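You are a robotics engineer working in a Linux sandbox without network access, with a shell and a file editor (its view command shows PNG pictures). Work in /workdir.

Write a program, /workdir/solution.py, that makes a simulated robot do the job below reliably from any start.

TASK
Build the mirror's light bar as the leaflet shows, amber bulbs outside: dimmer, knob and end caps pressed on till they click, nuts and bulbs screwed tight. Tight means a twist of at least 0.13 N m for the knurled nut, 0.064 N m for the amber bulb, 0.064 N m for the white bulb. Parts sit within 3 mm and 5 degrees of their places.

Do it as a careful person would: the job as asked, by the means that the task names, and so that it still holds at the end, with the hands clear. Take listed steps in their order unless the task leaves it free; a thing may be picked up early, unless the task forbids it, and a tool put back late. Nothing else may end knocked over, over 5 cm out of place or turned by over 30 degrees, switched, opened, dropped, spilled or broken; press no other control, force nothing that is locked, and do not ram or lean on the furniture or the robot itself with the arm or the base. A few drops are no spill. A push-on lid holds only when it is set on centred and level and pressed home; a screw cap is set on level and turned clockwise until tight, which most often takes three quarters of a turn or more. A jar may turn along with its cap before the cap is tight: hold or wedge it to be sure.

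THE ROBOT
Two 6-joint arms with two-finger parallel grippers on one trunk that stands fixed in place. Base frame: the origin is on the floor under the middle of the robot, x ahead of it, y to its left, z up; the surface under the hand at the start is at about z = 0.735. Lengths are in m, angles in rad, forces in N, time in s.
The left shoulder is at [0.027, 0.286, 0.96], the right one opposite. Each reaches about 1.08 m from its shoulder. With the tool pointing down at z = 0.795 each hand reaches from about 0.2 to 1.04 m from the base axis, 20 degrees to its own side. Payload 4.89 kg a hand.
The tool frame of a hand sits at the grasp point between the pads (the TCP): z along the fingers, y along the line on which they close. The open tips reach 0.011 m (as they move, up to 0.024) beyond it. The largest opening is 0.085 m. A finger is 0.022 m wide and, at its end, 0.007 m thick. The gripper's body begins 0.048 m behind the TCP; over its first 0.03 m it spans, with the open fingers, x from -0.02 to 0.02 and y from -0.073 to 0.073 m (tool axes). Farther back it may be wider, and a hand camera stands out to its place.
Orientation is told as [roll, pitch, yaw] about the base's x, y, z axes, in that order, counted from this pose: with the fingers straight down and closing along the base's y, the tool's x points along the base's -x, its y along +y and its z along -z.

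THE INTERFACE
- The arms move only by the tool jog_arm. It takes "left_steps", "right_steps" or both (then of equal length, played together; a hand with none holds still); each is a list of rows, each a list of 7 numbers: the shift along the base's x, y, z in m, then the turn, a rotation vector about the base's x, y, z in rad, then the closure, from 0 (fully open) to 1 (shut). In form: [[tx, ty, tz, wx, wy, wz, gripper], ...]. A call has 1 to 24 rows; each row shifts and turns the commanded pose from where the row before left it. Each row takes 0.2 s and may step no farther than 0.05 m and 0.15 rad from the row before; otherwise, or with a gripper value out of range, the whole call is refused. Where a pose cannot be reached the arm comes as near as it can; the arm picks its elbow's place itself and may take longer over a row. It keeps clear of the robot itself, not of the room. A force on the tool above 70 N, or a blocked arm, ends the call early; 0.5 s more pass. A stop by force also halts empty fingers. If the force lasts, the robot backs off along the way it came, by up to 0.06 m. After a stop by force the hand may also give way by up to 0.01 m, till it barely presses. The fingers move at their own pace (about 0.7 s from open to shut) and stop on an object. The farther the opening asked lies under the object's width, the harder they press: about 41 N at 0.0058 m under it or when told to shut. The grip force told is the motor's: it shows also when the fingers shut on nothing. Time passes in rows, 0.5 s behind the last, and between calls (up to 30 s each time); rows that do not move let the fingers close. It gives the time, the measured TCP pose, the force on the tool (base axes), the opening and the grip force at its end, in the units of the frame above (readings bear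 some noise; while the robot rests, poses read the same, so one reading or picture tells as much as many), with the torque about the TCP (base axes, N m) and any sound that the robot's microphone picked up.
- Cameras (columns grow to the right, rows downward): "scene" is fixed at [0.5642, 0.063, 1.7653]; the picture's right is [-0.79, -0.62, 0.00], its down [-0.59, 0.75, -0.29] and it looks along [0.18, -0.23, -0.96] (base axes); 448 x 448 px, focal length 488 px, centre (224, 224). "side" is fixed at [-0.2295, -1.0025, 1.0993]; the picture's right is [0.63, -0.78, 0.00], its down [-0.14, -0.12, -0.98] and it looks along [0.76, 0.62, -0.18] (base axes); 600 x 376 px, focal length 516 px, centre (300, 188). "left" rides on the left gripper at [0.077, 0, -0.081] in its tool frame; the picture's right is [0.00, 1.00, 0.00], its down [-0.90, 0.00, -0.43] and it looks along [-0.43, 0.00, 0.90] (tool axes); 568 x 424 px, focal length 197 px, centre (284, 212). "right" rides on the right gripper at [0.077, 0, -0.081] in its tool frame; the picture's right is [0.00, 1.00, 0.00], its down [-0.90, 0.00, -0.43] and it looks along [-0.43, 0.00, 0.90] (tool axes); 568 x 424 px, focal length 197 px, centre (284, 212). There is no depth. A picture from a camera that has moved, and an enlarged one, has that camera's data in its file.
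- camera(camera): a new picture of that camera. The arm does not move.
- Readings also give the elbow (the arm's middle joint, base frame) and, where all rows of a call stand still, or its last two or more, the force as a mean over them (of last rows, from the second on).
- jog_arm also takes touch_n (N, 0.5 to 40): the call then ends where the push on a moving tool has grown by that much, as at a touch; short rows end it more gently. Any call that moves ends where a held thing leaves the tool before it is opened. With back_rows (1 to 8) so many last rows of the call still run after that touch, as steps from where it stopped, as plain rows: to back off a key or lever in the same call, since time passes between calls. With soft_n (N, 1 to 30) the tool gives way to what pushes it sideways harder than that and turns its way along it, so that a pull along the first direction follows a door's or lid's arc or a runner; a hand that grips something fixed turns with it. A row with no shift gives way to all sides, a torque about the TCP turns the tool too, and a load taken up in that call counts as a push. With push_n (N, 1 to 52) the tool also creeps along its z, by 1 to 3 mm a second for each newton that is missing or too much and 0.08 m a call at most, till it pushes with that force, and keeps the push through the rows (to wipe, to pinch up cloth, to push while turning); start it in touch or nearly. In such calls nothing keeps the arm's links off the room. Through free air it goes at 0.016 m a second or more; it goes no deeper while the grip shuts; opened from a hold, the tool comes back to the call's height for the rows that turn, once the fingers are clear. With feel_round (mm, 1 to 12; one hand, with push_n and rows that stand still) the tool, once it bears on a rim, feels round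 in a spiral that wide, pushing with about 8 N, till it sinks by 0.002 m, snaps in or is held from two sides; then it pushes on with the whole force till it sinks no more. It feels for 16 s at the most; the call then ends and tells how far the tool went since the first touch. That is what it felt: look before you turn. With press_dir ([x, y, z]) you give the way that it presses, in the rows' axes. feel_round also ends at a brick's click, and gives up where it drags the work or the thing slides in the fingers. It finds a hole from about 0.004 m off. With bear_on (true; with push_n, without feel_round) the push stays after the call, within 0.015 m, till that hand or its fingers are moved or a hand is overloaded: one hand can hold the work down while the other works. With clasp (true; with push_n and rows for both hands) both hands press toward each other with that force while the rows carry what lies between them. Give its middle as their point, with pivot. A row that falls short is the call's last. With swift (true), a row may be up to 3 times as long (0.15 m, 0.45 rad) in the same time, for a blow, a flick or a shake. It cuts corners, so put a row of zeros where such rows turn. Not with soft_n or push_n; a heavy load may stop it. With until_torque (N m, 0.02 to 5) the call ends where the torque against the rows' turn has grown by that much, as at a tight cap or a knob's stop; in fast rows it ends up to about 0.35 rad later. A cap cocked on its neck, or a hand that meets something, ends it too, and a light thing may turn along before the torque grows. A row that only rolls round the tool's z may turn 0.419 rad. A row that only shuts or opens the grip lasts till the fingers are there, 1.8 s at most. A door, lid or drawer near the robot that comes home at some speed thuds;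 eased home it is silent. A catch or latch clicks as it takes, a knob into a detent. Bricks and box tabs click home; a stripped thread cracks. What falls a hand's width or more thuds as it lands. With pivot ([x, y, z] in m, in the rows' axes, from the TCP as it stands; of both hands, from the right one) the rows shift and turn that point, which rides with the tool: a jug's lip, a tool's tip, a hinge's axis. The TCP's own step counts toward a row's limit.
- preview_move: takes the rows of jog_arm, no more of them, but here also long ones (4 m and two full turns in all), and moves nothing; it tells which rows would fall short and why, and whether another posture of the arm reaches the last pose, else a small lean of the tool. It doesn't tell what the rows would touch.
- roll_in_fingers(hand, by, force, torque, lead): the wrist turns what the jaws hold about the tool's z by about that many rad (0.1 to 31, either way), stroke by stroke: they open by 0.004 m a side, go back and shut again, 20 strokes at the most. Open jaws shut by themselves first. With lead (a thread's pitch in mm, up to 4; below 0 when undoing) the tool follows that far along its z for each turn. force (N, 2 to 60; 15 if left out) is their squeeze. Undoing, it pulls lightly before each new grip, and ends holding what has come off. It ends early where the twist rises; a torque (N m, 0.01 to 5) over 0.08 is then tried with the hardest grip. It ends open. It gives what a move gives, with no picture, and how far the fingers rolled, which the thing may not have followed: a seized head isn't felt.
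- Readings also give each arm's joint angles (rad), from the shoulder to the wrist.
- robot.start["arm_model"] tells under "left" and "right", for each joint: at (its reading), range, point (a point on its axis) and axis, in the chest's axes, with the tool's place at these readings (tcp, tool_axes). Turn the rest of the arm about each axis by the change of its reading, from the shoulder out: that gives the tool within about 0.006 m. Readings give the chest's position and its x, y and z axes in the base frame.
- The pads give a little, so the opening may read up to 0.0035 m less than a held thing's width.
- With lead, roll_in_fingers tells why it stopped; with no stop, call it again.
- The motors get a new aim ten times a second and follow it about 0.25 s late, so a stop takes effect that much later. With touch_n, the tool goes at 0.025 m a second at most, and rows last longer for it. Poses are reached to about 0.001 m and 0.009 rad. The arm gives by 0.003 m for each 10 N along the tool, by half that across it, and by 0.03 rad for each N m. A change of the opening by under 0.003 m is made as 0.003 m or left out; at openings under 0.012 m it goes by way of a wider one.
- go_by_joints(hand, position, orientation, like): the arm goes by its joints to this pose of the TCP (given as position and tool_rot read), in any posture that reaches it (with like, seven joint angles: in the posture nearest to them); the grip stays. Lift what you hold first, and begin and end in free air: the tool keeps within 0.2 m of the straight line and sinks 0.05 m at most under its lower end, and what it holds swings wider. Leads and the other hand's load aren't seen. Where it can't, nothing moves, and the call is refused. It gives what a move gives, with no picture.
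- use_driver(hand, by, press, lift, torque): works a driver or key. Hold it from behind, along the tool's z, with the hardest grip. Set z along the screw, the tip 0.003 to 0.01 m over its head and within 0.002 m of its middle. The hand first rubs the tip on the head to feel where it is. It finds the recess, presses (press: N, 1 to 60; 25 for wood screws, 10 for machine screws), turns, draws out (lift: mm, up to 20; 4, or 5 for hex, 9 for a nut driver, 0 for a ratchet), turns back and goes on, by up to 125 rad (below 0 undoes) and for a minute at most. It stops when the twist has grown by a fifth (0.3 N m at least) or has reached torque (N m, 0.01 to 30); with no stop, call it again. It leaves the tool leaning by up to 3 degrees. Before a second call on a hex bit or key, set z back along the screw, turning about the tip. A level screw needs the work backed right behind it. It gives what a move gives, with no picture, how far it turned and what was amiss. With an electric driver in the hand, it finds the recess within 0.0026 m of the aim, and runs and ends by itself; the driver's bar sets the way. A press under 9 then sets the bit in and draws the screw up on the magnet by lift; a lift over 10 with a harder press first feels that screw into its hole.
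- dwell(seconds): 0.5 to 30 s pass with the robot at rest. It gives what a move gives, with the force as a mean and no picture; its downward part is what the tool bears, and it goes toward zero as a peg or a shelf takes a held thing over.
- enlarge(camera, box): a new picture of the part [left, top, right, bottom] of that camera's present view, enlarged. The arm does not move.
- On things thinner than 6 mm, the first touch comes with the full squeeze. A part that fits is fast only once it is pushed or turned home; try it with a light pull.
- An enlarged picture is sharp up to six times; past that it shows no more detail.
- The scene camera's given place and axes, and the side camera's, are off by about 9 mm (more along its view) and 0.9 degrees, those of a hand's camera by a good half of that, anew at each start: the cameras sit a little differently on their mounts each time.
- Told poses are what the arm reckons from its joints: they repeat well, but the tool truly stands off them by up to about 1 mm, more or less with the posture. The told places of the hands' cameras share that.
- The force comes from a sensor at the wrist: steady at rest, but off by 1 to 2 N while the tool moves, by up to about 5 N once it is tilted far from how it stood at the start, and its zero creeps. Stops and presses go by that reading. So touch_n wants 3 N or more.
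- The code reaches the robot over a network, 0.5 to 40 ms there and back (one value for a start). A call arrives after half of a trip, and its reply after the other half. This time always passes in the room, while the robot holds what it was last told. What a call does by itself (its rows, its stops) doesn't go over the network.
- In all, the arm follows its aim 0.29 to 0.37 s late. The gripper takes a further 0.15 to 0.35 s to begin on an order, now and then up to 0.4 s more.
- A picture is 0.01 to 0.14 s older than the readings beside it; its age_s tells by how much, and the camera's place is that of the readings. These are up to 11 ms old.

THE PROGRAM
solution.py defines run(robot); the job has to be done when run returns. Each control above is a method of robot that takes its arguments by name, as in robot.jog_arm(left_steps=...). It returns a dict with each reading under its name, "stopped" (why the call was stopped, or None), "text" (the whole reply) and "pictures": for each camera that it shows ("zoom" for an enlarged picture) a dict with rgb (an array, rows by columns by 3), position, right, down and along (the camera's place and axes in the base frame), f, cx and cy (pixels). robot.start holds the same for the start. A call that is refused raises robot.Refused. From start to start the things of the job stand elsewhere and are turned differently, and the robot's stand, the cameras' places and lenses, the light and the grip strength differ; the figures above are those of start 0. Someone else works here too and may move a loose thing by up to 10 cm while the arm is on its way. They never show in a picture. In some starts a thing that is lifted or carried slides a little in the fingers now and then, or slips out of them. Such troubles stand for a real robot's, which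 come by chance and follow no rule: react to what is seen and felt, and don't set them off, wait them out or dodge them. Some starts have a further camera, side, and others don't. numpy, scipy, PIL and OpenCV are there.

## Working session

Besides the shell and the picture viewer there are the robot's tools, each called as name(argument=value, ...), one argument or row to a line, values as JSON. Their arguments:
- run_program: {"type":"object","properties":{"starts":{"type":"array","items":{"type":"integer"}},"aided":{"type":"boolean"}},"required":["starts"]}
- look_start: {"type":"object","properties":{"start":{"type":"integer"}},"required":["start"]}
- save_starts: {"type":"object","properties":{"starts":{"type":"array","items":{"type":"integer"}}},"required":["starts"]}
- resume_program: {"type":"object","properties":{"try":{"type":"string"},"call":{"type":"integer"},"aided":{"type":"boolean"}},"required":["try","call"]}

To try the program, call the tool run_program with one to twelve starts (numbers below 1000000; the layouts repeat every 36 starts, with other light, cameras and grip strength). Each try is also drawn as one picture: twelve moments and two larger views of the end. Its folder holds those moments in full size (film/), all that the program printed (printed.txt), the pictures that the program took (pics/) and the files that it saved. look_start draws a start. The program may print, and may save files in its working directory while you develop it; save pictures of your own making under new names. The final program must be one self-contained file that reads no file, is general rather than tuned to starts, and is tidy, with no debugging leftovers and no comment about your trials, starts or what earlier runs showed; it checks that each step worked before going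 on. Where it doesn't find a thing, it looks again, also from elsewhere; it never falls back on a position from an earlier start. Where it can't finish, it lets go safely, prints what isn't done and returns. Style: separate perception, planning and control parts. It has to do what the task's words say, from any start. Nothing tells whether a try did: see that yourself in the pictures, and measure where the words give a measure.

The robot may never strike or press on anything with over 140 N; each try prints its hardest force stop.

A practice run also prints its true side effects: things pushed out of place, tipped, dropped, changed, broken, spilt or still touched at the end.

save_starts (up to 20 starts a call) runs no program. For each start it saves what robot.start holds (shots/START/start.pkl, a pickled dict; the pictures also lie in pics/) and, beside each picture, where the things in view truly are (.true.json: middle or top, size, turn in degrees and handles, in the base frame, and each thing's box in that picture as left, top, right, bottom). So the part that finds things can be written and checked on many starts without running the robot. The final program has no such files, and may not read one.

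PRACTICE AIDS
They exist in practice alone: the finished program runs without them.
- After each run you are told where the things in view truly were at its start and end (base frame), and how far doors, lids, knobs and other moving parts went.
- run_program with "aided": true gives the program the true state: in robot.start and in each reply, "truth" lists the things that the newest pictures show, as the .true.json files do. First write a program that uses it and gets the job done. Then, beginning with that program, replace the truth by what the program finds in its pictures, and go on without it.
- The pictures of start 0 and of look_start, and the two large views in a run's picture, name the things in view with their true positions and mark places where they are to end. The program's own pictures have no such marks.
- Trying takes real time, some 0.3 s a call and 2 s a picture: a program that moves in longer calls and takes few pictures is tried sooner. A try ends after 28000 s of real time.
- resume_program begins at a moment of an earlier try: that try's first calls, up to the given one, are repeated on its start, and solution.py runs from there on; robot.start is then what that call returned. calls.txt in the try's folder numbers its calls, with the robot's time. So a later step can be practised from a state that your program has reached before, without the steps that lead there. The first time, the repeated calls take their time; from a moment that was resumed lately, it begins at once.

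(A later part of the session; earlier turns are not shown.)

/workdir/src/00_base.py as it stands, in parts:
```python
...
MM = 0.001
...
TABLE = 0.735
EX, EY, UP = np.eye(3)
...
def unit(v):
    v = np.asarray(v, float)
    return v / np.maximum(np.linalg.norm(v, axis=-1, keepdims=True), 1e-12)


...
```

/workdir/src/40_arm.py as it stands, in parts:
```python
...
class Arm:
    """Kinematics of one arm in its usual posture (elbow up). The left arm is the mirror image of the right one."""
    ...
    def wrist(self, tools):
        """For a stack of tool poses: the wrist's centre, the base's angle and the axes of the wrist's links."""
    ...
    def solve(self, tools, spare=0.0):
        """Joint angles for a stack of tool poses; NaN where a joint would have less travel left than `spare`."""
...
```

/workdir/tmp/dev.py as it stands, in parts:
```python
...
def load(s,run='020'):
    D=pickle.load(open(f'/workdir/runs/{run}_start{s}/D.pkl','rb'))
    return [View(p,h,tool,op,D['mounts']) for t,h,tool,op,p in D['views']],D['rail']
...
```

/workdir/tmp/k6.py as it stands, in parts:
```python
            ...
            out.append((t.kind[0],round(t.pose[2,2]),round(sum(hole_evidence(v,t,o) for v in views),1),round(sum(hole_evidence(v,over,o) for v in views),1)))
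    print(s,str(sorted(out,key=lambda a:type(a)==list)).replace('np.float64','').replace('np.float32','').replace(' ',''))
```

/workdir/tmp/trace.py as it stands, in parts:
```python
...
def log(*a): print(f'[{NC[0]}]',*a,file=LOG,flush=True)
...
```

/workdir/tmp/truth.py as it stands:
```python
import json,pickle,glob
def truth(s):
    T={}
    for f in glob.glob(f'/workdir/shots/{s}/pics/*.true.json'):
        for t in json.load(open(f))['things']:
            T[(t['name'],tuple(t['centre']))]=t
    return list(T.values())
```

```bash
cd /workdir && cat > tmp/e4.py <<'E'
exec(open('/workdir/tmp/dev.py').read())
for f in sorted(glob.glob('runs/02[6-9]_start*/log.txt')+glob.glob('runs/0[3-9]*_start*/log.txt')):
    D=None
    for blk in open(f).read().split(' MOVE ')[1:]:
        head=blk.split('\n')[0]
        if not re.search(r'-> the \w+ bulb',head) or 'inserted' not in blk: continue
        pre=blk.split('inserted')[0]; num=lambda s:np.array(re.findall(r'-?\d+\.?\d*',s),float)
        fe=num(re.findall(r'feel err (\[.*?\])',pre)[-1]); ins=num(re.search(r'inserted \w+ (\[.*?\])',blk).group(1))
        if fe[2]<8.5: continue
        D=D or pickle.load(open(f[:-7]+'D.pkl','rb')); n=int(re.findall(r'\[(\d+)\]\s+inserted',blk)[0])
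        r=[r for r in D['rec'] if r[0]<n][-1]; T=r[2]; y=unit(T[:3,1]*(1,1,0)); u=unit(np.cross(y,UP)); u*=np.sign(u@T[:3,0])
        F=[num(x) for x in re.findall(r' F (\[.*?\])',pre)]; F0=F[0]
        Fs=[num(x) for x in re.findall(r"(?:touch_n|push_n).*? F (\[.*?\])",pre)]
        hf=re.findall(r'held .*? fit (\[.*?\]) sup ([\d.]+)',pre)
        print(f[5:-8],n,head.split()[1],re.search(r'tilt (\S+)',head).group(1),'touch',fe[2],'ins u,y',(ins[:3]@u).round(1),(ins[:3]@y).round(1),'FR' if 'feel_round' in pre else '  ','held',[num(a)[4] for a,b in hf],[b for a,b in hf])
E
python3 tmp/e4.py | sed 's/np.float64//g'
```

```text
026_start15 566 amber 37,37 touch 11.2 ins u,y 0.1 -0.1    held [(-6.2), (0.5)] ['0.83', '0.88']
026_start15 593 amber 37,37 touch 10.4 ins u,y -0.4 -0.2    held [(-6.6), (0.2)] ['0.64', '0.65']
026_start21 570 amber 22,66 touch 8.8 ins u,y -0.3 0.2    held [(-4.1), (-0.1)] ['0.60', '0.63']
026_start21 598 white 41,48 touch 14.5 ins u,y 5.1 -0.5 FR held [(3.5), (1.2)] ['0.69', '0.68']
026_start5 480 amber 37,37 touch 10.4 ins u,y 0.1 0.2    held [(-6.5), (0.4)] ['0.63', '0.69']
027_start17 434 amber 22,68 touch 9.8 ins u,y -0.4 -0.1    held [(-4.7), (-0.8)] ['0.71', '0.81']
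027_start17 462 white 37,37 touch 11.3 ins u,y 0.8 -0.4    held [(1.7), (1.5)] ['0.33', '0.36']
027_start19 469 white 45,33 touch 11.4 ins u,y -0.3 -0.3    held [(2.9), (-0.0), (0.0)] ['0.74', '0.66', '0.67']
027_start20 507 white 37,37 touch 11.1 ins u,y 0.6 0.2    held [(-5.4), (-0.6)] ['0.54', '0.51']
027_start23 486 white 30,43 touch 10.9 ins u,y 0.4 0.2    held [(3.0), (1.3)] ['0.62', '0.59']
028_start24 485 amber 37,37 touch 10.6 ins u,y 0.6 0.2    held [(-4.8), (-0.0)] ['0.81', '0.80']
028_start25 528 white 37,37 touch 14.6 ins u,y 4.0 0.2 FR held [(4.8), (0.1)] ['0.53', '0.59']
028_start25 559 amber 30,66 touch 8.9 ins u,y 0.1 -0.2    held [(-3.2), (-0.2)] ['0.67', '0.70']
028_start28 395 white 37,37 touch 14.1 ins u,y 1.0 -1.2 FR held [(4.7), (1.2)] ['0.60', '0.56']
028_start29 489 amber 22,59 touch 11.7 ins u,y -0.0 -0.1    held [(-5.4), (0.3)] ['0.69', '0.65']
031_start2 463 white 37,42 touch 14.7 ins u,y 2.7 0.1 FR held [(-0.6), (3.6), (4.6), (-0.3)] ['0.30', '0.28', '0.57', '0.44']
031_start27 498 white 45,35 touch 11.9 ins u,y 0.5 0.5    held [(-1.6), (-0.3)] ['0.59', '0.64']
031_start31 409 amber 22,67 touch 10.6 ins u,y 0.6 -0.3    held [(-4.7), (0.1)] ['0.58', '0.68']
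031_start31 438 white 0,0 touch 20.7 ins u,y 1.7 -7.6 FR held [(0.3), (-0.7)] ['0.80', '0.82']
031_start31 519 amber 37,38 touch 14.5 ins u,y -3.5 -0.4 FR held [(-4.3), (-1.4)] ['0.62', '0.73']
031_start31 567 white 37,39 touch 15.2 ins u,y 4.6 -1.6 FR held [(6.7), (1.3)] ['0.58', '0.56']
031_start35 488 white 37,37 touch 12.5 ins u,y 0.4 0.5    held [(4.2), (-0.1)] ['0.58', '0.48']
033_start3 444 amber 0,74 touch 11.0 ins u,y -0.4 -0.6    held [(-5.3), (-0.0)] ['0.55', '0.60']
033_start3 475 amber 37,37 touch 9.9 ins u,y -0.1 0.4    held [(-7.1), (0.8)] ['0.68', '0.66']
033_start6 534 white 37,38 touch 12.0 ins u,y 0.3 0.1    held [(1.8), (-0.0)] ['0.70', '0.68']
033_start7 510 white 37,40 touch 12.0 ins u,y 0.7 0.4    held [(2.4), (-0.0)] ['0.77', '0.80']
033_start9 574 white 37,37 touch 13.8 ins u,y 3.7 -0.8 FR held [(3.2), (1.6)] ['0.69', '0.65']
036_start53 440 white 37,37 touch 14.7 ins u,y -4.6 -2.4 FR held [(0.4), (0.6)] ['0.72', '0.78']
036_start88 551 amber 30,69 touch 9.7 ins u,y 0.3 -0.7    held [(2.2), (-0.0)] ['0.62', '0.75']
036_start88 613 white 25,49 touch 10.9 ins u,y 0.4 -0.0    held [(0.4), (0.2)] ['0.77', '0.74']
```

```bash
cd /workdir && cat > tmp/e5.py <<'E'
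exec(open('/workdir/tmp/dev.py').read())
for run,n,z in (('036_start56',201,37.2),('036_start87',64,48.3),('024_start14',554,30.3)):
    D=pickle.load(open(f'runs/{run}/D.pkl','rb')); r=[r for r in D['rec'] if r[0]<n][-1]; T=r[2].copy(); T[2,3]=TABLE+z*MM
    s=int(run.split('start')[1]); st=pickle.load(open(f'shots/{s%36}/start.pkl','rb')); arm=Arm(st,r[1]); q=arm.solve(T)
    swing,lift,elbow=q[:3]; ahead=np.array([np.cos(swing),np.sin(swing),0]); across=np.cross(UP,ahead)
    E=arm.upper*(np.sin(lift)*ahead+np.cos(lift)*UP); W=E+arm.fore*(np.sin(lift+elbow)*ahead+np.cos(lift+elbow)*UP)
    c,_,ac,link=arm.wrist(T); w=lambda p:(arm.base+arm.mirror*p-TABLE*UP).round(3)
    print(run,r[1],'tcp',T[:3,3].round(3),'z',T[:3,2].round(2),'q',q.round(2),'\n elbow',w(E),'fore end',w(W),'w1',w(c-arm.link*link),'w2',w(c),'base',arm.base.round(3),arm.upper,arm.fore,arm.offset,arm.link,arm.tool)
    k=max(k for k in D['states'] if k<=n); print([(a[0],a[1][:2,3].round(3).tolist()) for a in D['states'][k]['loose'] if np.linalg.norm(a[1][:2,3]-w(W)[:2])<0.25], D['states'][k]['rail'][:2,3])
E
python3 tmp/e5.py; ls runs/036_start56/film; grep -n "" runs/036_start56/calls.txt | sed -n 201p
```

```text
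036_start56 left tcp [0.828 0.024 0.772] z [ 0.68 -0.19 -0.71] q [0.33 1.04 1.42 3.23 1.62 0.05] 
 elbow [0.405 0.3   0.442] fore end [0.641 0.219 0.139] w1 [0.597 0.092 0.139] w2 [0.664 0.069 0.209] base [0.06 0.42 0.96] 0.42496166601141416 0.3920428652451323 0.13402442602920134 0.10005223138129181 0.2420446888524064
[('rack', [0.694, 0.137]), ('amber bulb', [0.654, 0.137]), ('white bulb', [0.574, 0.138]), ('rosette', [0.573, 0.061])] [ 0.7225 -0.2018]
036_start87 right tcp [0.676 0.04  0.783] z [ 0.7   0.   -0.71] q [0.59 0.91 1.66 3.26 1.97 0.45] 
 elbow [ 0.339 -0.233  0.485] fore end [ 0.516 -0.114  0.156] w1 [ 0.441 -0.003  0.156] w2 [0.505 0.04  0.22 ] base [ 0.06 -0.42  0.96] 0.42501451547768615 0.3919559274923814 0.13404161486523894 0.10003922763874315 0.24203851159230252
[('nut', [0.68, -0.235]), ('rosette', [0.69, -0.12]), ('rosette', [0.758, -0.134]), ('rosette', [0.726, -0.025]), ('dimmer', [0.68, 0.046])] [ 0.8499 -0.1692]
024_start14 left tcp [0.944 0.236 0.765] z [ 0.68 -0.18 -0.71] q [0.01 1.1  1.28 3.15 1.39 2.96] 
 elbow [0.439 0.417 0.417] fore end [0.708 0.415 0.132] w1 [0.707 0.281 0.132] w2 [0.779 0.28  0.202] base [0.06 0.42 0.96] 0.4250262199484071 0.39205679399300875 0.13397578445782796 0.09991342035252701 0.2420310878984459
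[('rack', [0.695, 0.237]), ('white bulb', [0.784, 0.192])] [ 0.7093 -0.0555]
00_0s.png
01_39s.png
02_67s.png
03_146s.png
04_209s.png
05_404s.png
06_555s.png
07_807s.png
08_1122s.png
09_1525s.png
10_1792s.png
11_2077s.png
201:201 783.7 s jog_arm
```

```bash
cd /workdir && wc -l src/* && cat src/00_base.py src/10_shapes.py src/11_kit.py
```

```text
    95 src/00_base.py
   150 src/10_shapes.py
    99 src/11_kit.py
   230 src/20_view.py
   113 src/22_find.py
   377 src/24_parts.py
    46 src/26_calibrate.py
   104 src/28_scene.py
    90 src/40_arm.py
    95 src/42_space.py
   417 src/44_plan.py
   159 src/60_hand.py
   158 src/70_lookout.py
   162 src/80_fitter.py
    71 src/90_main.py
  2366 total
"""Build the mirror's light bar with two arms.

The file has four parts: the kit's geometry, perception, planning and control; the job's steps come last.
Lengths are in metres, angles in radians, poses are 4 x 4 matrices in the robot's base frame.
"""
import copy
import itertools
import re
from collections import Counter
from contextlib import contextmanager
from dataclasses import dataclass, field, replace
from functools import cached_property, lru_cache

import cv2
import numpy as np
from scipy.ndimage import binary_fill_holes, grey_opening
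from scipy.optimize import least_squares
from scipy.spatial import ConvexHull
from scipy.spatial.transform import Rotation

MM = 0.001
DEG = np.pi / 180
TABLE = 0.735
EX, EY, UP = np.eye(3)
DOWN = np.diag([-1.0, 1.0, -1.0])
YAWS = np.arange(24) * 15 * DEG
HANDS = ("right", "left")


class Setback(Exception):
    """A step did not work, but may be tried again."""


def unit(v):
    v = np.asarray(v, float)
    return v / np.maximum(np.linalg.norm(v, axis=-1, keepdims=True), 1e-12)


def turn(vector):
    return Rotation.from_rotvec(vector).as_matrix()


def turn_vector(matrix):
    return Rotation.from_matrix(matrix[:3, :3]).as_rotvec()


def pose(position=(0, 0, 0), axes=None):
    T = np.eye(4)
    T[:3, 3] = position
    if axes is not None:
        T[:3, :3] = axes
    return T


def nudge(x):
    """The pose of a shift x[:3] and a turn x[3:6]."""
    return pose(x[:3], turn(x[3:6]))


def inverse(T):
    return pose(-T[:3, :3].T @ T[:3, 3], T[:3, :3].T)


def apply(T, points):
    """Points moved by a pose; with a stack of poses, one set of points for each."""
    return np.asarray(points) @ T[..., :3, :3].swapaxes(-1, -2) + (T[:3, 3] if T.ndim == 2 else T[..., None, :3, 3])


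def shifted(T, shift):
    """A pose, or a stack of poses, moved without turning."""
    T = np.array(T)
    T[..., :3, 3] += shift
    return T


def slid(T, x):
    """A pose shifted by x[:3] and turned about the vertical by x[3]."""
    return pose(T[:3, 3] + x[:3], turn(UP * x[3]) @ T[:3, :3])


def heading(vector):
    return np.arctan2(vector[1], vector[0])


def angle_between(a, b):
    return np.arccos(np.clip(unit(a) @ unit(b), -1, 1))


def gap(A, B):
    """Distance between the origins of two poses."""
    return np.linalg.norm(A[:3, 3] - B[:3, 3])


def ramp(value, low, high):
    return np.clip((value - low) / (high - low), 0, 1)


# ======================================================================================================================
# GEOMETRY: the parts of the kit and the gripper, as convex pieces
# ======================================================================================================================

def circle(radius, z, x=0.0, y=0.0, count=40):
    a = np.linspace(0, 2 * np.pi, count, endpoint=False)
    return np.c_[x + radius * np.cos(a), y + radius * np.sin(a), np.full(count, z)] * MM


def lathe(profile, x=0.0, y=0.0, count=40):
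    """Points of a turned piece, from (radius, height) pairs in mm."""
    return np.vstack([circle(r, z, x, y, count) for r, z in profile])


def block(xs, ys, zs, bevel=0.0):
    """Corners of a box with bevelled edges, from its spans in mm."""
    spans = np.array([xs, ys, zs], float)
    middle, half = spans.mean(1), np.abs(spans[:, 1] - spans[:, 0]) / 2
    signs = np.array(list(itertools.product((-1, 1), repeat=3)))
    return np.vstack([middle + signs * (half - bevel * (1 - axis)) for axis in np.eye(3)]) * MM


def rod(a, b, radius):
    """Points of a round rod between two points in mm."""
    a, b = np.array(a) * MM, np.array(b) * MM
    side = unit(np.cross(b - a, UP))
    ring = circle(radius, 0, count=12) @ np.array([side, np.cross(unit(b - a), side), unit(b - a)])
    return np.vstack([a + ring, b + ring])


def resample(points, pixels, step):
    """Evenly spaced points, and their outward normals in the picture, along a closed convex outline."""
    edges = np.roll(pixels, -1, 0) - pixels
    lengths = np.linalg.norm(edges, axis=1)
    run = np.r_[0, np.cumsum(lengths)]
    at = np.linspace(0, run[-1], int(np.clip(run[-1] / step, 8, 400)), endpoint=False)
    k = np.clip(np.searchsorted(run, at, side="right") - 1, 0, len(points) - 1)
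    share = ((at - run[k]) / np.maximum(lengths[k], 1e-9))[:, None]
    normals = unit(edges[k][:, ::-1] * (1, -1))
    normals *= np.sign(np.sum(normals * (pixels[k] - pixels.mean(0)), 1, keepdims=True))
    return points[k] + share * (np.roll(points, -1, 0)[k] - points[k]), normals


def silhouette(points, project, step):
    """Points and normals along the outline of a convex set of points."""
    pixels = project(points)
    order = cv2.convexHull(pixels.astype(np.float32), returnPoints=False)[:, 0]
    return resample(points[order], pixels[order], step)


def skin(points, spacing):
    """Points about `spacing` apart all over the surface of a convex piece, its corners among them."""
    hull = ConvexHull(points)
    cloud = [points[hull.vertices]]
    for triangle in points[hull.simplices]:
        n = int(np.linalg.norm(triangle - np.roll(triangle, 1, 0), axis=1).max() / spacing * 2) + 1
        cloud.append(np.array([(i, j, n - i - j) for i in range(n + 1) for j in range(n + 1 - i)]) @ triangle / n)
    cloud = np.vstack(cloud)
    return cloud[np.unique(np.round(cloud / spacing), axis=0, return_index=True)[1]]


# Tones: how a piece stands out from what is behind it.
PLAIN, DARK, PALE, YELLOW, BLUISH, DARK_OR_PALE = 0, 1, -1, 2, -2, 3


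class Solid:
    """A convex piece."""

    def __init__(self, points, tone=DARK):
        hull = ConvexHull(points)
        self.points = points[hull.vertices]
        self.planes = np.unique(hull.equations.round(6), axis=0)
        self.tone = tone

    def moved(self, T, tone=None):
        other = copy.copy(self)
        other.points, other.planes = apply(T, self.points), self.planes @ inverse(T)
        other.tone = self.tone if tone is None else tone
        return other

    def top(self, xy):
        """The height of the upper surface over some places within its footprint."""
        roof = self.planes[self.planes[:, 2] > 0.05]
        return (-(xy @ roof[:, :2].T + roof[:, 3]) / roof[:, 2]).min(1)

    def before(self, to_camera):
        """The corners of so much of the piece as lies in front of a camera."""
        depth = apply(to_camera, self.points)[:, 2] - 0.03
        front, back = self.points[depth > 0][:, None], self.points[depth <= 0]
        share = depth[depth > 0][:, None] / (depth[depth > 0][:, None] - depth[depth <= 0])
        return np.vstack([front[:, 0], (front + share[..., None] * (back - front)).reshape(-1, 3)])

    def entry(self, eye, points, margin):
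        """Where the rays from the eye (0) through the points (1) enter the piece; infinite where they miss it."""
        outside = self.planes[:, :3] @ eye + self.planes[:, 3] - margin
        rate = (points - eye) @ self.planes[:, :3].T
        at = -outside / np.where(np.abs(rate) < 1e-12, 1e-12, rate)
        enter = np.where(rate < 0, at, 0).max(1)
        leave = np.where(rate >= 0, at, np.inf).min(1)
        return np.where(enter < leave, enter, np.inf)


class Bore:
    """What one sees through a row of round openings in a piece, the outermost first."""

    def __init__(self, piece, rims, tone=DARK):
        self.piece, self.rims, self.tone = piece, rims, tone

    def outline(self, project, step):
        rings = [project(rim) for rim in self.rims]
        points, normals = [], []
        for i, rim in enumerate(self.rims):
            p, n = resample(rim, rings[i], step)
            pixels, keep = project(p), np.ones(len(p), bool)
            for other in rings[:i] + rings[i + 1:]:
                edges, to = np.roll(other, -1, 0) - other, pixels[:, None] - other
                side = edges[:, 0] * to[..., 1] - edges[:, 1] * to[..., 0]
                keep &= (side > 0).all(1) | (side < 0).all(1)
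            points.append(p[keep])
            normals.append(n[keep])
        return np.vstack(points), np.vstack(normals)

    def faces(self, eye):
        rim = self.rims[0]
        return unit(np.cross(rim[1] - rim[0], rim[2] - rim[1])) @ unit(eye - rim.mean(0)) > 0.2


@dataclass
class Shape:
    solids: list
    bores: list = field(default_factory=list)

    @cached_property
    def points(self):
        return np.vstack([solid.points for solid in self.solids])

    @cached_property
    def middle(self):
        """The middle of the main piece."""
        return (self.solids[0].points.min(0) + self.solids[0].points.max(0)) / 2

    @cached_property
    def skin(self):
        return np.vstack([skin(solid.points, 0.008) for solid in self.solids])

    def at(self, T, tone=None):
        """The solids of the shape at a pose."""
        return [solid.moved(T, tone) for solid in self.solids]


# The rail's frame: x along it, z up from its underside. The kit's sizes are in mm.
SOCKETS = (-142.5, -47.5, 47.5, 142.5)
STUDS = (-95.0, 95.0)
CAP_PLACES = (-197.5, 197.5)
BASE_TOP, COVER_HEIGHT, SOCKET_TOP = 15.0, 26.0, 70.0
COVER_TOP = BASE_TOP + COVER_HEIGHT
RACK_HOLES = (-120.0, -40.0, 40.0, 120.0)
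RACK_TOP = 25.0
GLOBE, BULB_TIP = 22.0, 60.0
BULB_LEAN = 16.4 * DEG


def rail_shape():
    solids, bores = [Solid(block((-207, 207), (-30, 30), (0, BASE_TOP), 0.5), PALE)], []
    for x in SOCKETS:
        solids.append(Solid(lathe([(13.5, BASE_TOP), (13.5, 66), (11.5, SOCKET_TOP)], x, count=28), PALE))
        bores.append(Bore(solids[-1], [circle(8.5, SOCKET_TOP, x), circle(7.5, 65, x)], YELLOW))
    solids += [Solid(lathe([(2.5, BASE_TOP), (2.5, 52)], x, count=8), PLAIN) for x in STUDS]
    solids += [Solid(lathe([(1.75, BASE_TOP), (1.75, 21.8), (0.8, 23)], x, count=12)) for x in (-13, 13)]
    solids += [Solid(lathe([(3, BASE_TOP), (3, 24.7), (1.8, 26)], x, y, 12)) for x in CAP_PLACES for y in (-17, 17)]
    solids += [Solid(rod((side * 45, y, BASE_TOP + 1), (side * 128, y, BASE_TOP + 1), 1))
               for side in (-1, 1) for y in (-19, 19)]
    return Shape(solids, bores)


def cover_shape():
    body = Solid(block((-188, 188), (-29, 29), (0, COVER_HEIGHT), 0.3), PLAIN)
    holes = [(x, 14.4) for x in SOCKETS] + [(x, 3.6) for x in STUDS] + [(0, 4.3)]
    return Shape([body], [Bore(body, [circle(r, COVER_HEIGHT, x), circle(r, COVER_HEIGHT - 3, x)]) for x, r in holes])


def rack_shape():
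    body = Solid(block((-150, 150), (-22.5, 22.5), (0, RACK_TOP), 0.3), YELLOW)
    return Shape([body], [Bore(body, [circle(6.7, RACK_TOP, x)]) for x in RACK_HOLES])


def rosette_shape():
    body = Solid(lathe([(23, 0), (23, 6.8), (20, 9.3), (14.6, 10)]), YELLOW)
    return Shape([body], [Bore(body, [circle(14.6, 10), circle(14.6, 0)], BLUISH)])


def bulb_shape(tone):
    """The origin is the globe's middle; the screw base points along -z."""
    globe = [(GLOBE * np.cos(a), GLOBE * np.sin(a)) for a in np.linspace(-40, 89, 12) * DEG]
    neck = [(16.9, -14.1), (13.8, -20.5), (11.2, -29), (10, -39)]
    return Shape([Solid(lathe(globe, count=28), tone)]
                 + [Solid(lathe(neck[i:i + 2], count=20), PALE) for i in range(3)]
                 + [Solid(lathe([(7, -39), (7, 5 - BULB_TIP), (2.5, -BULB_TIP)], count=16), PLAIN)])


SHAPES = {
    "rail": rail_shape(),
    "cover": cover_shape(),
    "rack": rack_shape(),
    "dimmer": Shape([Solid(block((-22, 22), (-15, 15), (0, 18), 0.7)),
                     Solid(lathe([(3, 18), (3, 39), (2, 40)], count=12), PALE)]),
    "nut": Shape([Solid(lathe([(9.4, 0), (9.4, 12), (8, 14.5), (5, 16.2), (0.5, 16.8)]), YELLOW)]),
    "knob": Shape([Solid(lathe([(12, 0), (12, 14.5), (10.5, 16)]))]),
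    "cap": Shape([Solid(block((-29, 29), (-8.5, 8.5), (0, 28), 1.5))]),
    "rosette": rosette_shape(),
    "sleeve": Shape([Solid(lathe([(17.5, 0), (17.5, 22)]))]),
    "amber bulb": bulb_shape(YELLOW),
    "white bulb": bulb_shape(PALE),
}

FULL_OPENING = 0.085


def finger_reach(opening):
    """How far the finger tips stand beyond the TCP."""
    return np.sqrt(0.0575 ** 2 - (0.037 - (FULL_OPENING - opening) / 2) ** 2) - 0.033


def gripper_pieces(opening):
    """Convex point sets in the tool's frame: the two pads, the fingers' links, the body, the camera and the wrist."""
    w, tip = opening / 2 / MM, finger_reach(opening) / MM

    def prism(outline, half, side=1):
        return np.array([(x, side * y, z) for y, z in outline for x in (-half, half)]) * MM

    knuckle = (57 + 0.24 * w, -66 - 0.5 * w)
    pad = [(w, tip), (w + 7, tip), (w + 12, tip - 37.5), (w, tip - 37.5)]
    link = [(w + 3, tip - 37.5), (w + 12, tip - 36), (w + 31, tip - 47), (knuckle[0] + 5, knuckle[1] - 5), (20, -90)]
    lever = [(w + 2, tip - 44), (w + 13, tip - 44), (20, -82), (7, -74)]
    return ([prism(pad, 11, side) for side in (-1, 1)]
            + [prism(link, 14, side) for side in (-1, 1)] + [prism(lever, 19.5, side) for side in (-1, 1)]
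            + [block((-20, 20), (-22, 22), (-95, -62)),
               block((-57, -20), (-18, 18), (-112, -73)),
               block((30, 104), (-8, 8), (-130, -100)),
               block((63, 105), (-17, 17), (-122, -82)),
               lathe([(30, -72), (39, -90), (40, -190)], count=16)])


@lru_cache(maxsize=None)
def gripper_skin(opening):
    pieces = gripper_pieces(opening)
    return np.vstack([skin(points, spacing * MM) for points, spacing in zip(pieces, [5] * 2 + [10] * 4 + [14] * 5)])
```

```bash
cd /workdir && cat src/40_arm.py src/42_space.py
```

```text
# ======================================================================================================================
# PLANNING
# ======================================================================================================================

def tool_axes(yaw, tilt=0.0):
    """The tool's axes when it points down, turned by yaw, then tilted about its closing line (camera up: positive)."""
    return turn(UP * yaw) @ DOWN @ turn(EY * tilt)


class Arm:
    """Kinematics of one arm in its usual posture (elbow up). The left arm is the mirror image of the right one."""

    def __init__(self, start, hand):
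        model = start["arm_model"][hand]
        self.mirror = np.array([1.0, 1.0 if hand == "right" else -1.0, 1.0])
        base, shoulder, _, elbow, wrist, bend, flange = np.array(model["point"])
        across, tcp = unit(model["axis"][1]), np.array(model["tcp"])
        self.base = base + start["chest position"]
        self.upper = np.linalg.norm(np.cross(elbow - shoulder, across))
        self.fore = np.linalg.norm(np.cross(wrist - elbow, across))
        self.offset = abs((bend - base) @ across)
        self.link = abs((flange - bend) @ unit(model["axis"][5]))
        self.tool = abs((tcp - bend) @ unit(model["tool_axes"][2]))
        self.limits = np.delete(np.array(model["range"]), 2, 0) + np.array([[0.15, -0.1]] * 5 + [[0.08, -0.08]])
        self.limits[4] = 0.4, np.pi - 0.4

    def wrist(self, tools):
        """For a stack of tool poses: the wrist's centre, the base's angle and the axes of the wrist's links."""
        z = tools[..., :3, 2] * self.mirror
        centre = (tools[..., :3, 3] - self.base) * self.mirror - self.tool * z
        swing = np.arctan2(centre[..., 1], centre[..., 0]) - np.arcsin(
            np.minimum(self.offset / np.hypot(centre[..., 0], centre[..., 1]), 1))
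        across = np.stack([-np.sin(swing), np.cos(swing), 0 * swing], -1)
        return centre, swing, across, unit(np.cross(z, across))

    def wrist_skin(self, tools):
        """Points on the underside of the wrist's links."""
        centre, _, across, link = self.wrist(tools)
        middles = np.stack([centre - a * self.link * link - b * self.offset * across
                            for a, b in ((0, 0), (0.5, 0), (1, 0), (1, 0.5), (1, 1))], -2)
        around = 0.055 * unit(np.vstack([circle(1, 0, count=4), circle(1, -1, count=4), -UP]))
        return ((self.base + self.mirror * middles)[..., None, :] + around).reshape(*tools.shape[:-2], -1, 3)

    def solve(self, tools, spare=0.0):
        """Joint angles for a stack of tool poses; NaN where a joint would have less travel left than `spare`."""
        x, z = tools[..., :3, 0] * self.mirror, tools[..., :3, 2] * self.mirror
        centre, swing, across, link = self.wrist(tools)
        with np.errstate(invalid="ignore"):
            ahead = np.cross(across, UP)
            wrist = centre - self.link * link
            out, high = np.sum(wrist * ahead, -1), wrist[..., 2]
            elbow = np.arccos((out ** 2 + high ** 2 - self.upper ** 2 - self.fore ** 2) / (2 * self.upper * self.fore))
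            lift = np.arctan2(out, high) - np.arctan2(self.fore * np.sin(elbow), self.upper + self.fore * np.cos(elbow))
            dip = np.arctan2(-link[..., 2], np.sum(link * ahead, -1))
            spin = np.arctan2(-np.sum(x * np.cross(z, link), -1), -np.sum(x * link, -1))
            joints = np.stack([swing, lift, elbow, lift + elbow - dip, np.arccos(np.sum(z * across, -1)), spin], -1)
            inside = np.all((joints >= self.limits[:, 0] + spare) & (joints <= self.limits[:, 1] - spare), -1)
        return np.where(inside[..., None], joints, np.nan)

    def reaches(self, tools):
        return np.isfinite(self.solve(tools)[..., 0])

    def forward(self, joints):
        """The tool's pose at some joint angles."""
        swing, lift, elbow, wrist, bend, spin = joints
        ahead = np.array([np.cos(swing), np.sin(swing), 0])
        across = np.cross(UP, ahead)
        at_elbow = self.upper * (np.sin(lift) * ahead + np.cos(lift) * UP)
        at_wrist = at_elbow + self.fore * (np.sin(lift + elbow) * ahead + np.cos(lift + elbow) * UP)
        dip = lift + elbow - wrist
        link = np.cos(dip) * ahead - np.sin(dip) * UP
        centre = at_wrist + self.offset * across + self.link * link
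        z = np.cos(bend) * across + np.sin(bend) * np.cross(across, link)
        x = -np.cos(spin) * link - np.sin(spin) * np.cross(z, link)
        x, z = x * self.mirror, z * self.mirror
        return pose(self.base + self.mirror * centre + self.tool * z, np.c_[x, np.cross(z, x), z])

    def sweep(self, start, goal, pace=1.0):
        """Tool poses along the straight way in joint space, at most `pace` times a row's step apart."""
        count = 2
        while True:
            shares = np.linspace(0, 1, count + 1)[1:, None]
            tools = [self.forward(q) for q in np.vstack([start, start + shares * (goal - start)])]
            worst = max(max(gap(a, b) / 0.045, np.linalg.norm(turn_vector(b @ inverse(a))) / 0.14)
                        for a, b in zip(tools, tools[1:]))
            if worst <= pace:
                return tools[1:]
            count = int(count * worst / pace) + 1


class Space:
    """How far any point is from the bench and from what stands on it, given a map of heights."""
    LEVELS = np.r_[np.arange(0, 48, 2), np.arange(48, 80, 4), np.arange(80, 140, 10), np.arange(140, 361, 20)] * MM

    def __init__(self, heights):
        self.heights = heights
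        self.layers, layer = np.empty((len(self.LEVELS), *BENCH.shape), np.float16), 0.3
        for k, (level, rise) in enumerate(zip(self.LEVELS, np.diff(self.LEVELS, prepend=-0.002))):
            beside = distance_to(heights > max(level - rise / 2, 0))
            self.layers[k] = layer = np.minimum((beside - 0.5) * BENCH.cell, layer + rise, dtype=np.float32)

    def distance(self, points, bench_weight=1.0):
        """The distance from the bench itself counts `bench_weight` times: it is known best."""
        z = points[..., 2] - TABLE
        level = np.interp(z, self.LEVELS, np.arange(len(self.LEVELS)))
        below = np.minimum(level.astype(int), len(self.LEVELS) - 2)
        i, j = BENCH.index(points)
        low, high = self.layers[below, i, j].astype(float), self.layers[below + 1, i, j]
        return np.minimum(low + (level - below) * (high - low) + np.maximum(z - self.LEVELS[-1], 0), bench_weight * z)

    def clearance(self, arm, tools, body, bench_weight=1.0):
        """For a stack of tool poses, the least distance of the wrist and of a body (points in the tool's frame)."""
        parts = np.array_split(tools, len(tools) // 200 + 1)
        return np.concatenate([self.distance(np.concatenate([apply(part, body), arm.wrist_skin(part)], 1),
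                                             bench_weight).min(1) for part in parts])


def raised(arm, tool, height):
    """A tool pose lifted to a height, and drawn toward the arm's base as far as its reach needs."""
    inward = unit((arm.base - tool[:3, 3]) * (1, 1, 0))
    for drawn in np.arange(0, 0.3, 0.01):
        lifted = shifted(tool, UP * max(height - tool[2, 3], 0) + drawn * inward)
        if arm.reaches(lifted):
            return lifted
    return tool


def plan_route(arm, space, joints, goal, body):
    """Tool poses along the lowest clear way from some joint angles to a goal; a pose comes twice at each corner."""
    start, end = arm.forward(joints), arm.solve(goal)
    if np.isnan(end[0]):
        raise Setback("a place is out of reach")
    ends = space.clearance(arm, np.array([start, goal]), body)
    routes = []
    for height in min(start[2, 3], goal[2, 3]) + np.array([0, 0.03, 0.06, 0.09, 0.13, 0.18, 0.25, 0.33]):
        corners = [arm.solve(raised(arm, tool, height)) for tool in (start, goal) if tool[2, 3] < height - 0.005]
        corners = [joints] + [q for q in corners if np.isfinite(q[0])] + [end]
        route = [tool for a, b in zip(corners, corners[1:]) for tool in arm.sweep(a, b) + [arm.forward(b)]]
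        fine = np.array([tool for a, b in zip(corners, corners[1:]) for tool in arm.sweep(a, b, 0.3)])
        wanted = np.minimum.reduce([np.full(len(fine), 0.022)] + [
            near - 0.003 + 0.3 * np.linalg.norm(fine[:, :2, 3] - tool[:2, 3], axis=1)
            for near, tool in zip(ends, (start, goal))])
        routes.append(((space.clearance(arm, fine, body) - wanted).min(), route))
        if routes[-1][0] >= 0:
            return route
    spare, route = max(routes, key=lambda r: r[0])
    if spare < -0.015:
        raise Setback("no clear way leads there")
    return route


def viewpoint(arm, space, target, choices, distance):
    """The first clear tool pose in reach, with one of the given axes, whose camera has the target in free view."""
    line = np.array([-np.sin(0.27), 0, np.cos(0.27)])
    inward = unit((arm.base - target) * (1, 1, 0))
    tools = np.array([pose(target + share * distance * inward - axes @ (CAMERA_ON_TOOL[:3, 3] + distance * line), axes)
                      for share in (0, 0.15, 0.3, 0.45, 0.6) for axes in choices])
    seen = np.array([apply(inverse(tool @ CAMERA_ON_TOOL), target) for tool in tools])
    across, down = seen[:, 0] / seen[:, 2], seen[:, 1] / seen[:, 2]
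    tools = tools[arm.reaches(tools) & (np.abs(across) < 0.7) & (down > -0.65) & (down < 0.15)]
    tools = tools[space.clearance(arm, tools, gripper_skin(FULL_OPENING)) > 0.015] if len(tools) else tools
    return tools[0] if len(tools) else None


def vantage(arm, space, tool, body, screens, targets):
    """A clear pose near a tool pose, whose camera sees some points past the solids that ride on the tool; or None."""
    x, y, z = tool[:3, :3].T
    shifts = lattice((0, -25, -50, -75, 25), (0, -50, 50, -100, 100), (0, -35, -70, -110)) @ np.array([x, y, z])
    shifts = np.vstack([shifts + up * UP for up in (0, 0.025, 0.06)])
    tools = np.array([shifted(tool, shift) for shift in shifts])
    in_tool = (targets - tools[:, None, :3, 3]) @ tool[:3, :3]
    in_camera = apply(inverse(CAMERA_ON_TOOL), in_tool.reshape(-1, 3))
    across, down = (in_camera[:, :2] / np.maximum(in_camera[:, 2:], 1e-3)).T
    seen = (np.abs(across) < 0.88) & (down > -0.8) & (down < 0.48)
    for solid in screens:
        seen &= solid.entry(CAMERA_ON_TOOL[:3, 3], in_tool.reshape(-1, 3), 0.003) > 1
    sight = unit(apply(tools, CAMERA_ON_TOOL[None, :3, 3]) - targets)
    along = targets + np.array([0.006, 0.012, 0.02, 0.03, 0.045, 0.065, 0.09])[:, None, None, None] * sight
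    open_above = np.all(along[..., 2] > TABLE + space.heights[BENCH.index(along)], 0)
    seen = seen.reshape(len(tools), -1)
    costs = np.linalg.norm(shifts, axis=1) / 0.15 - 3 * seen.mean(1) - 2 * (seen & open_above).mean(1)
    usable = arm.reaches(tools) & (space.clearance(arm, tools, body) > 0.012)
    return tools[usable][costs[usable].argmin()] if usable.any() else None
```

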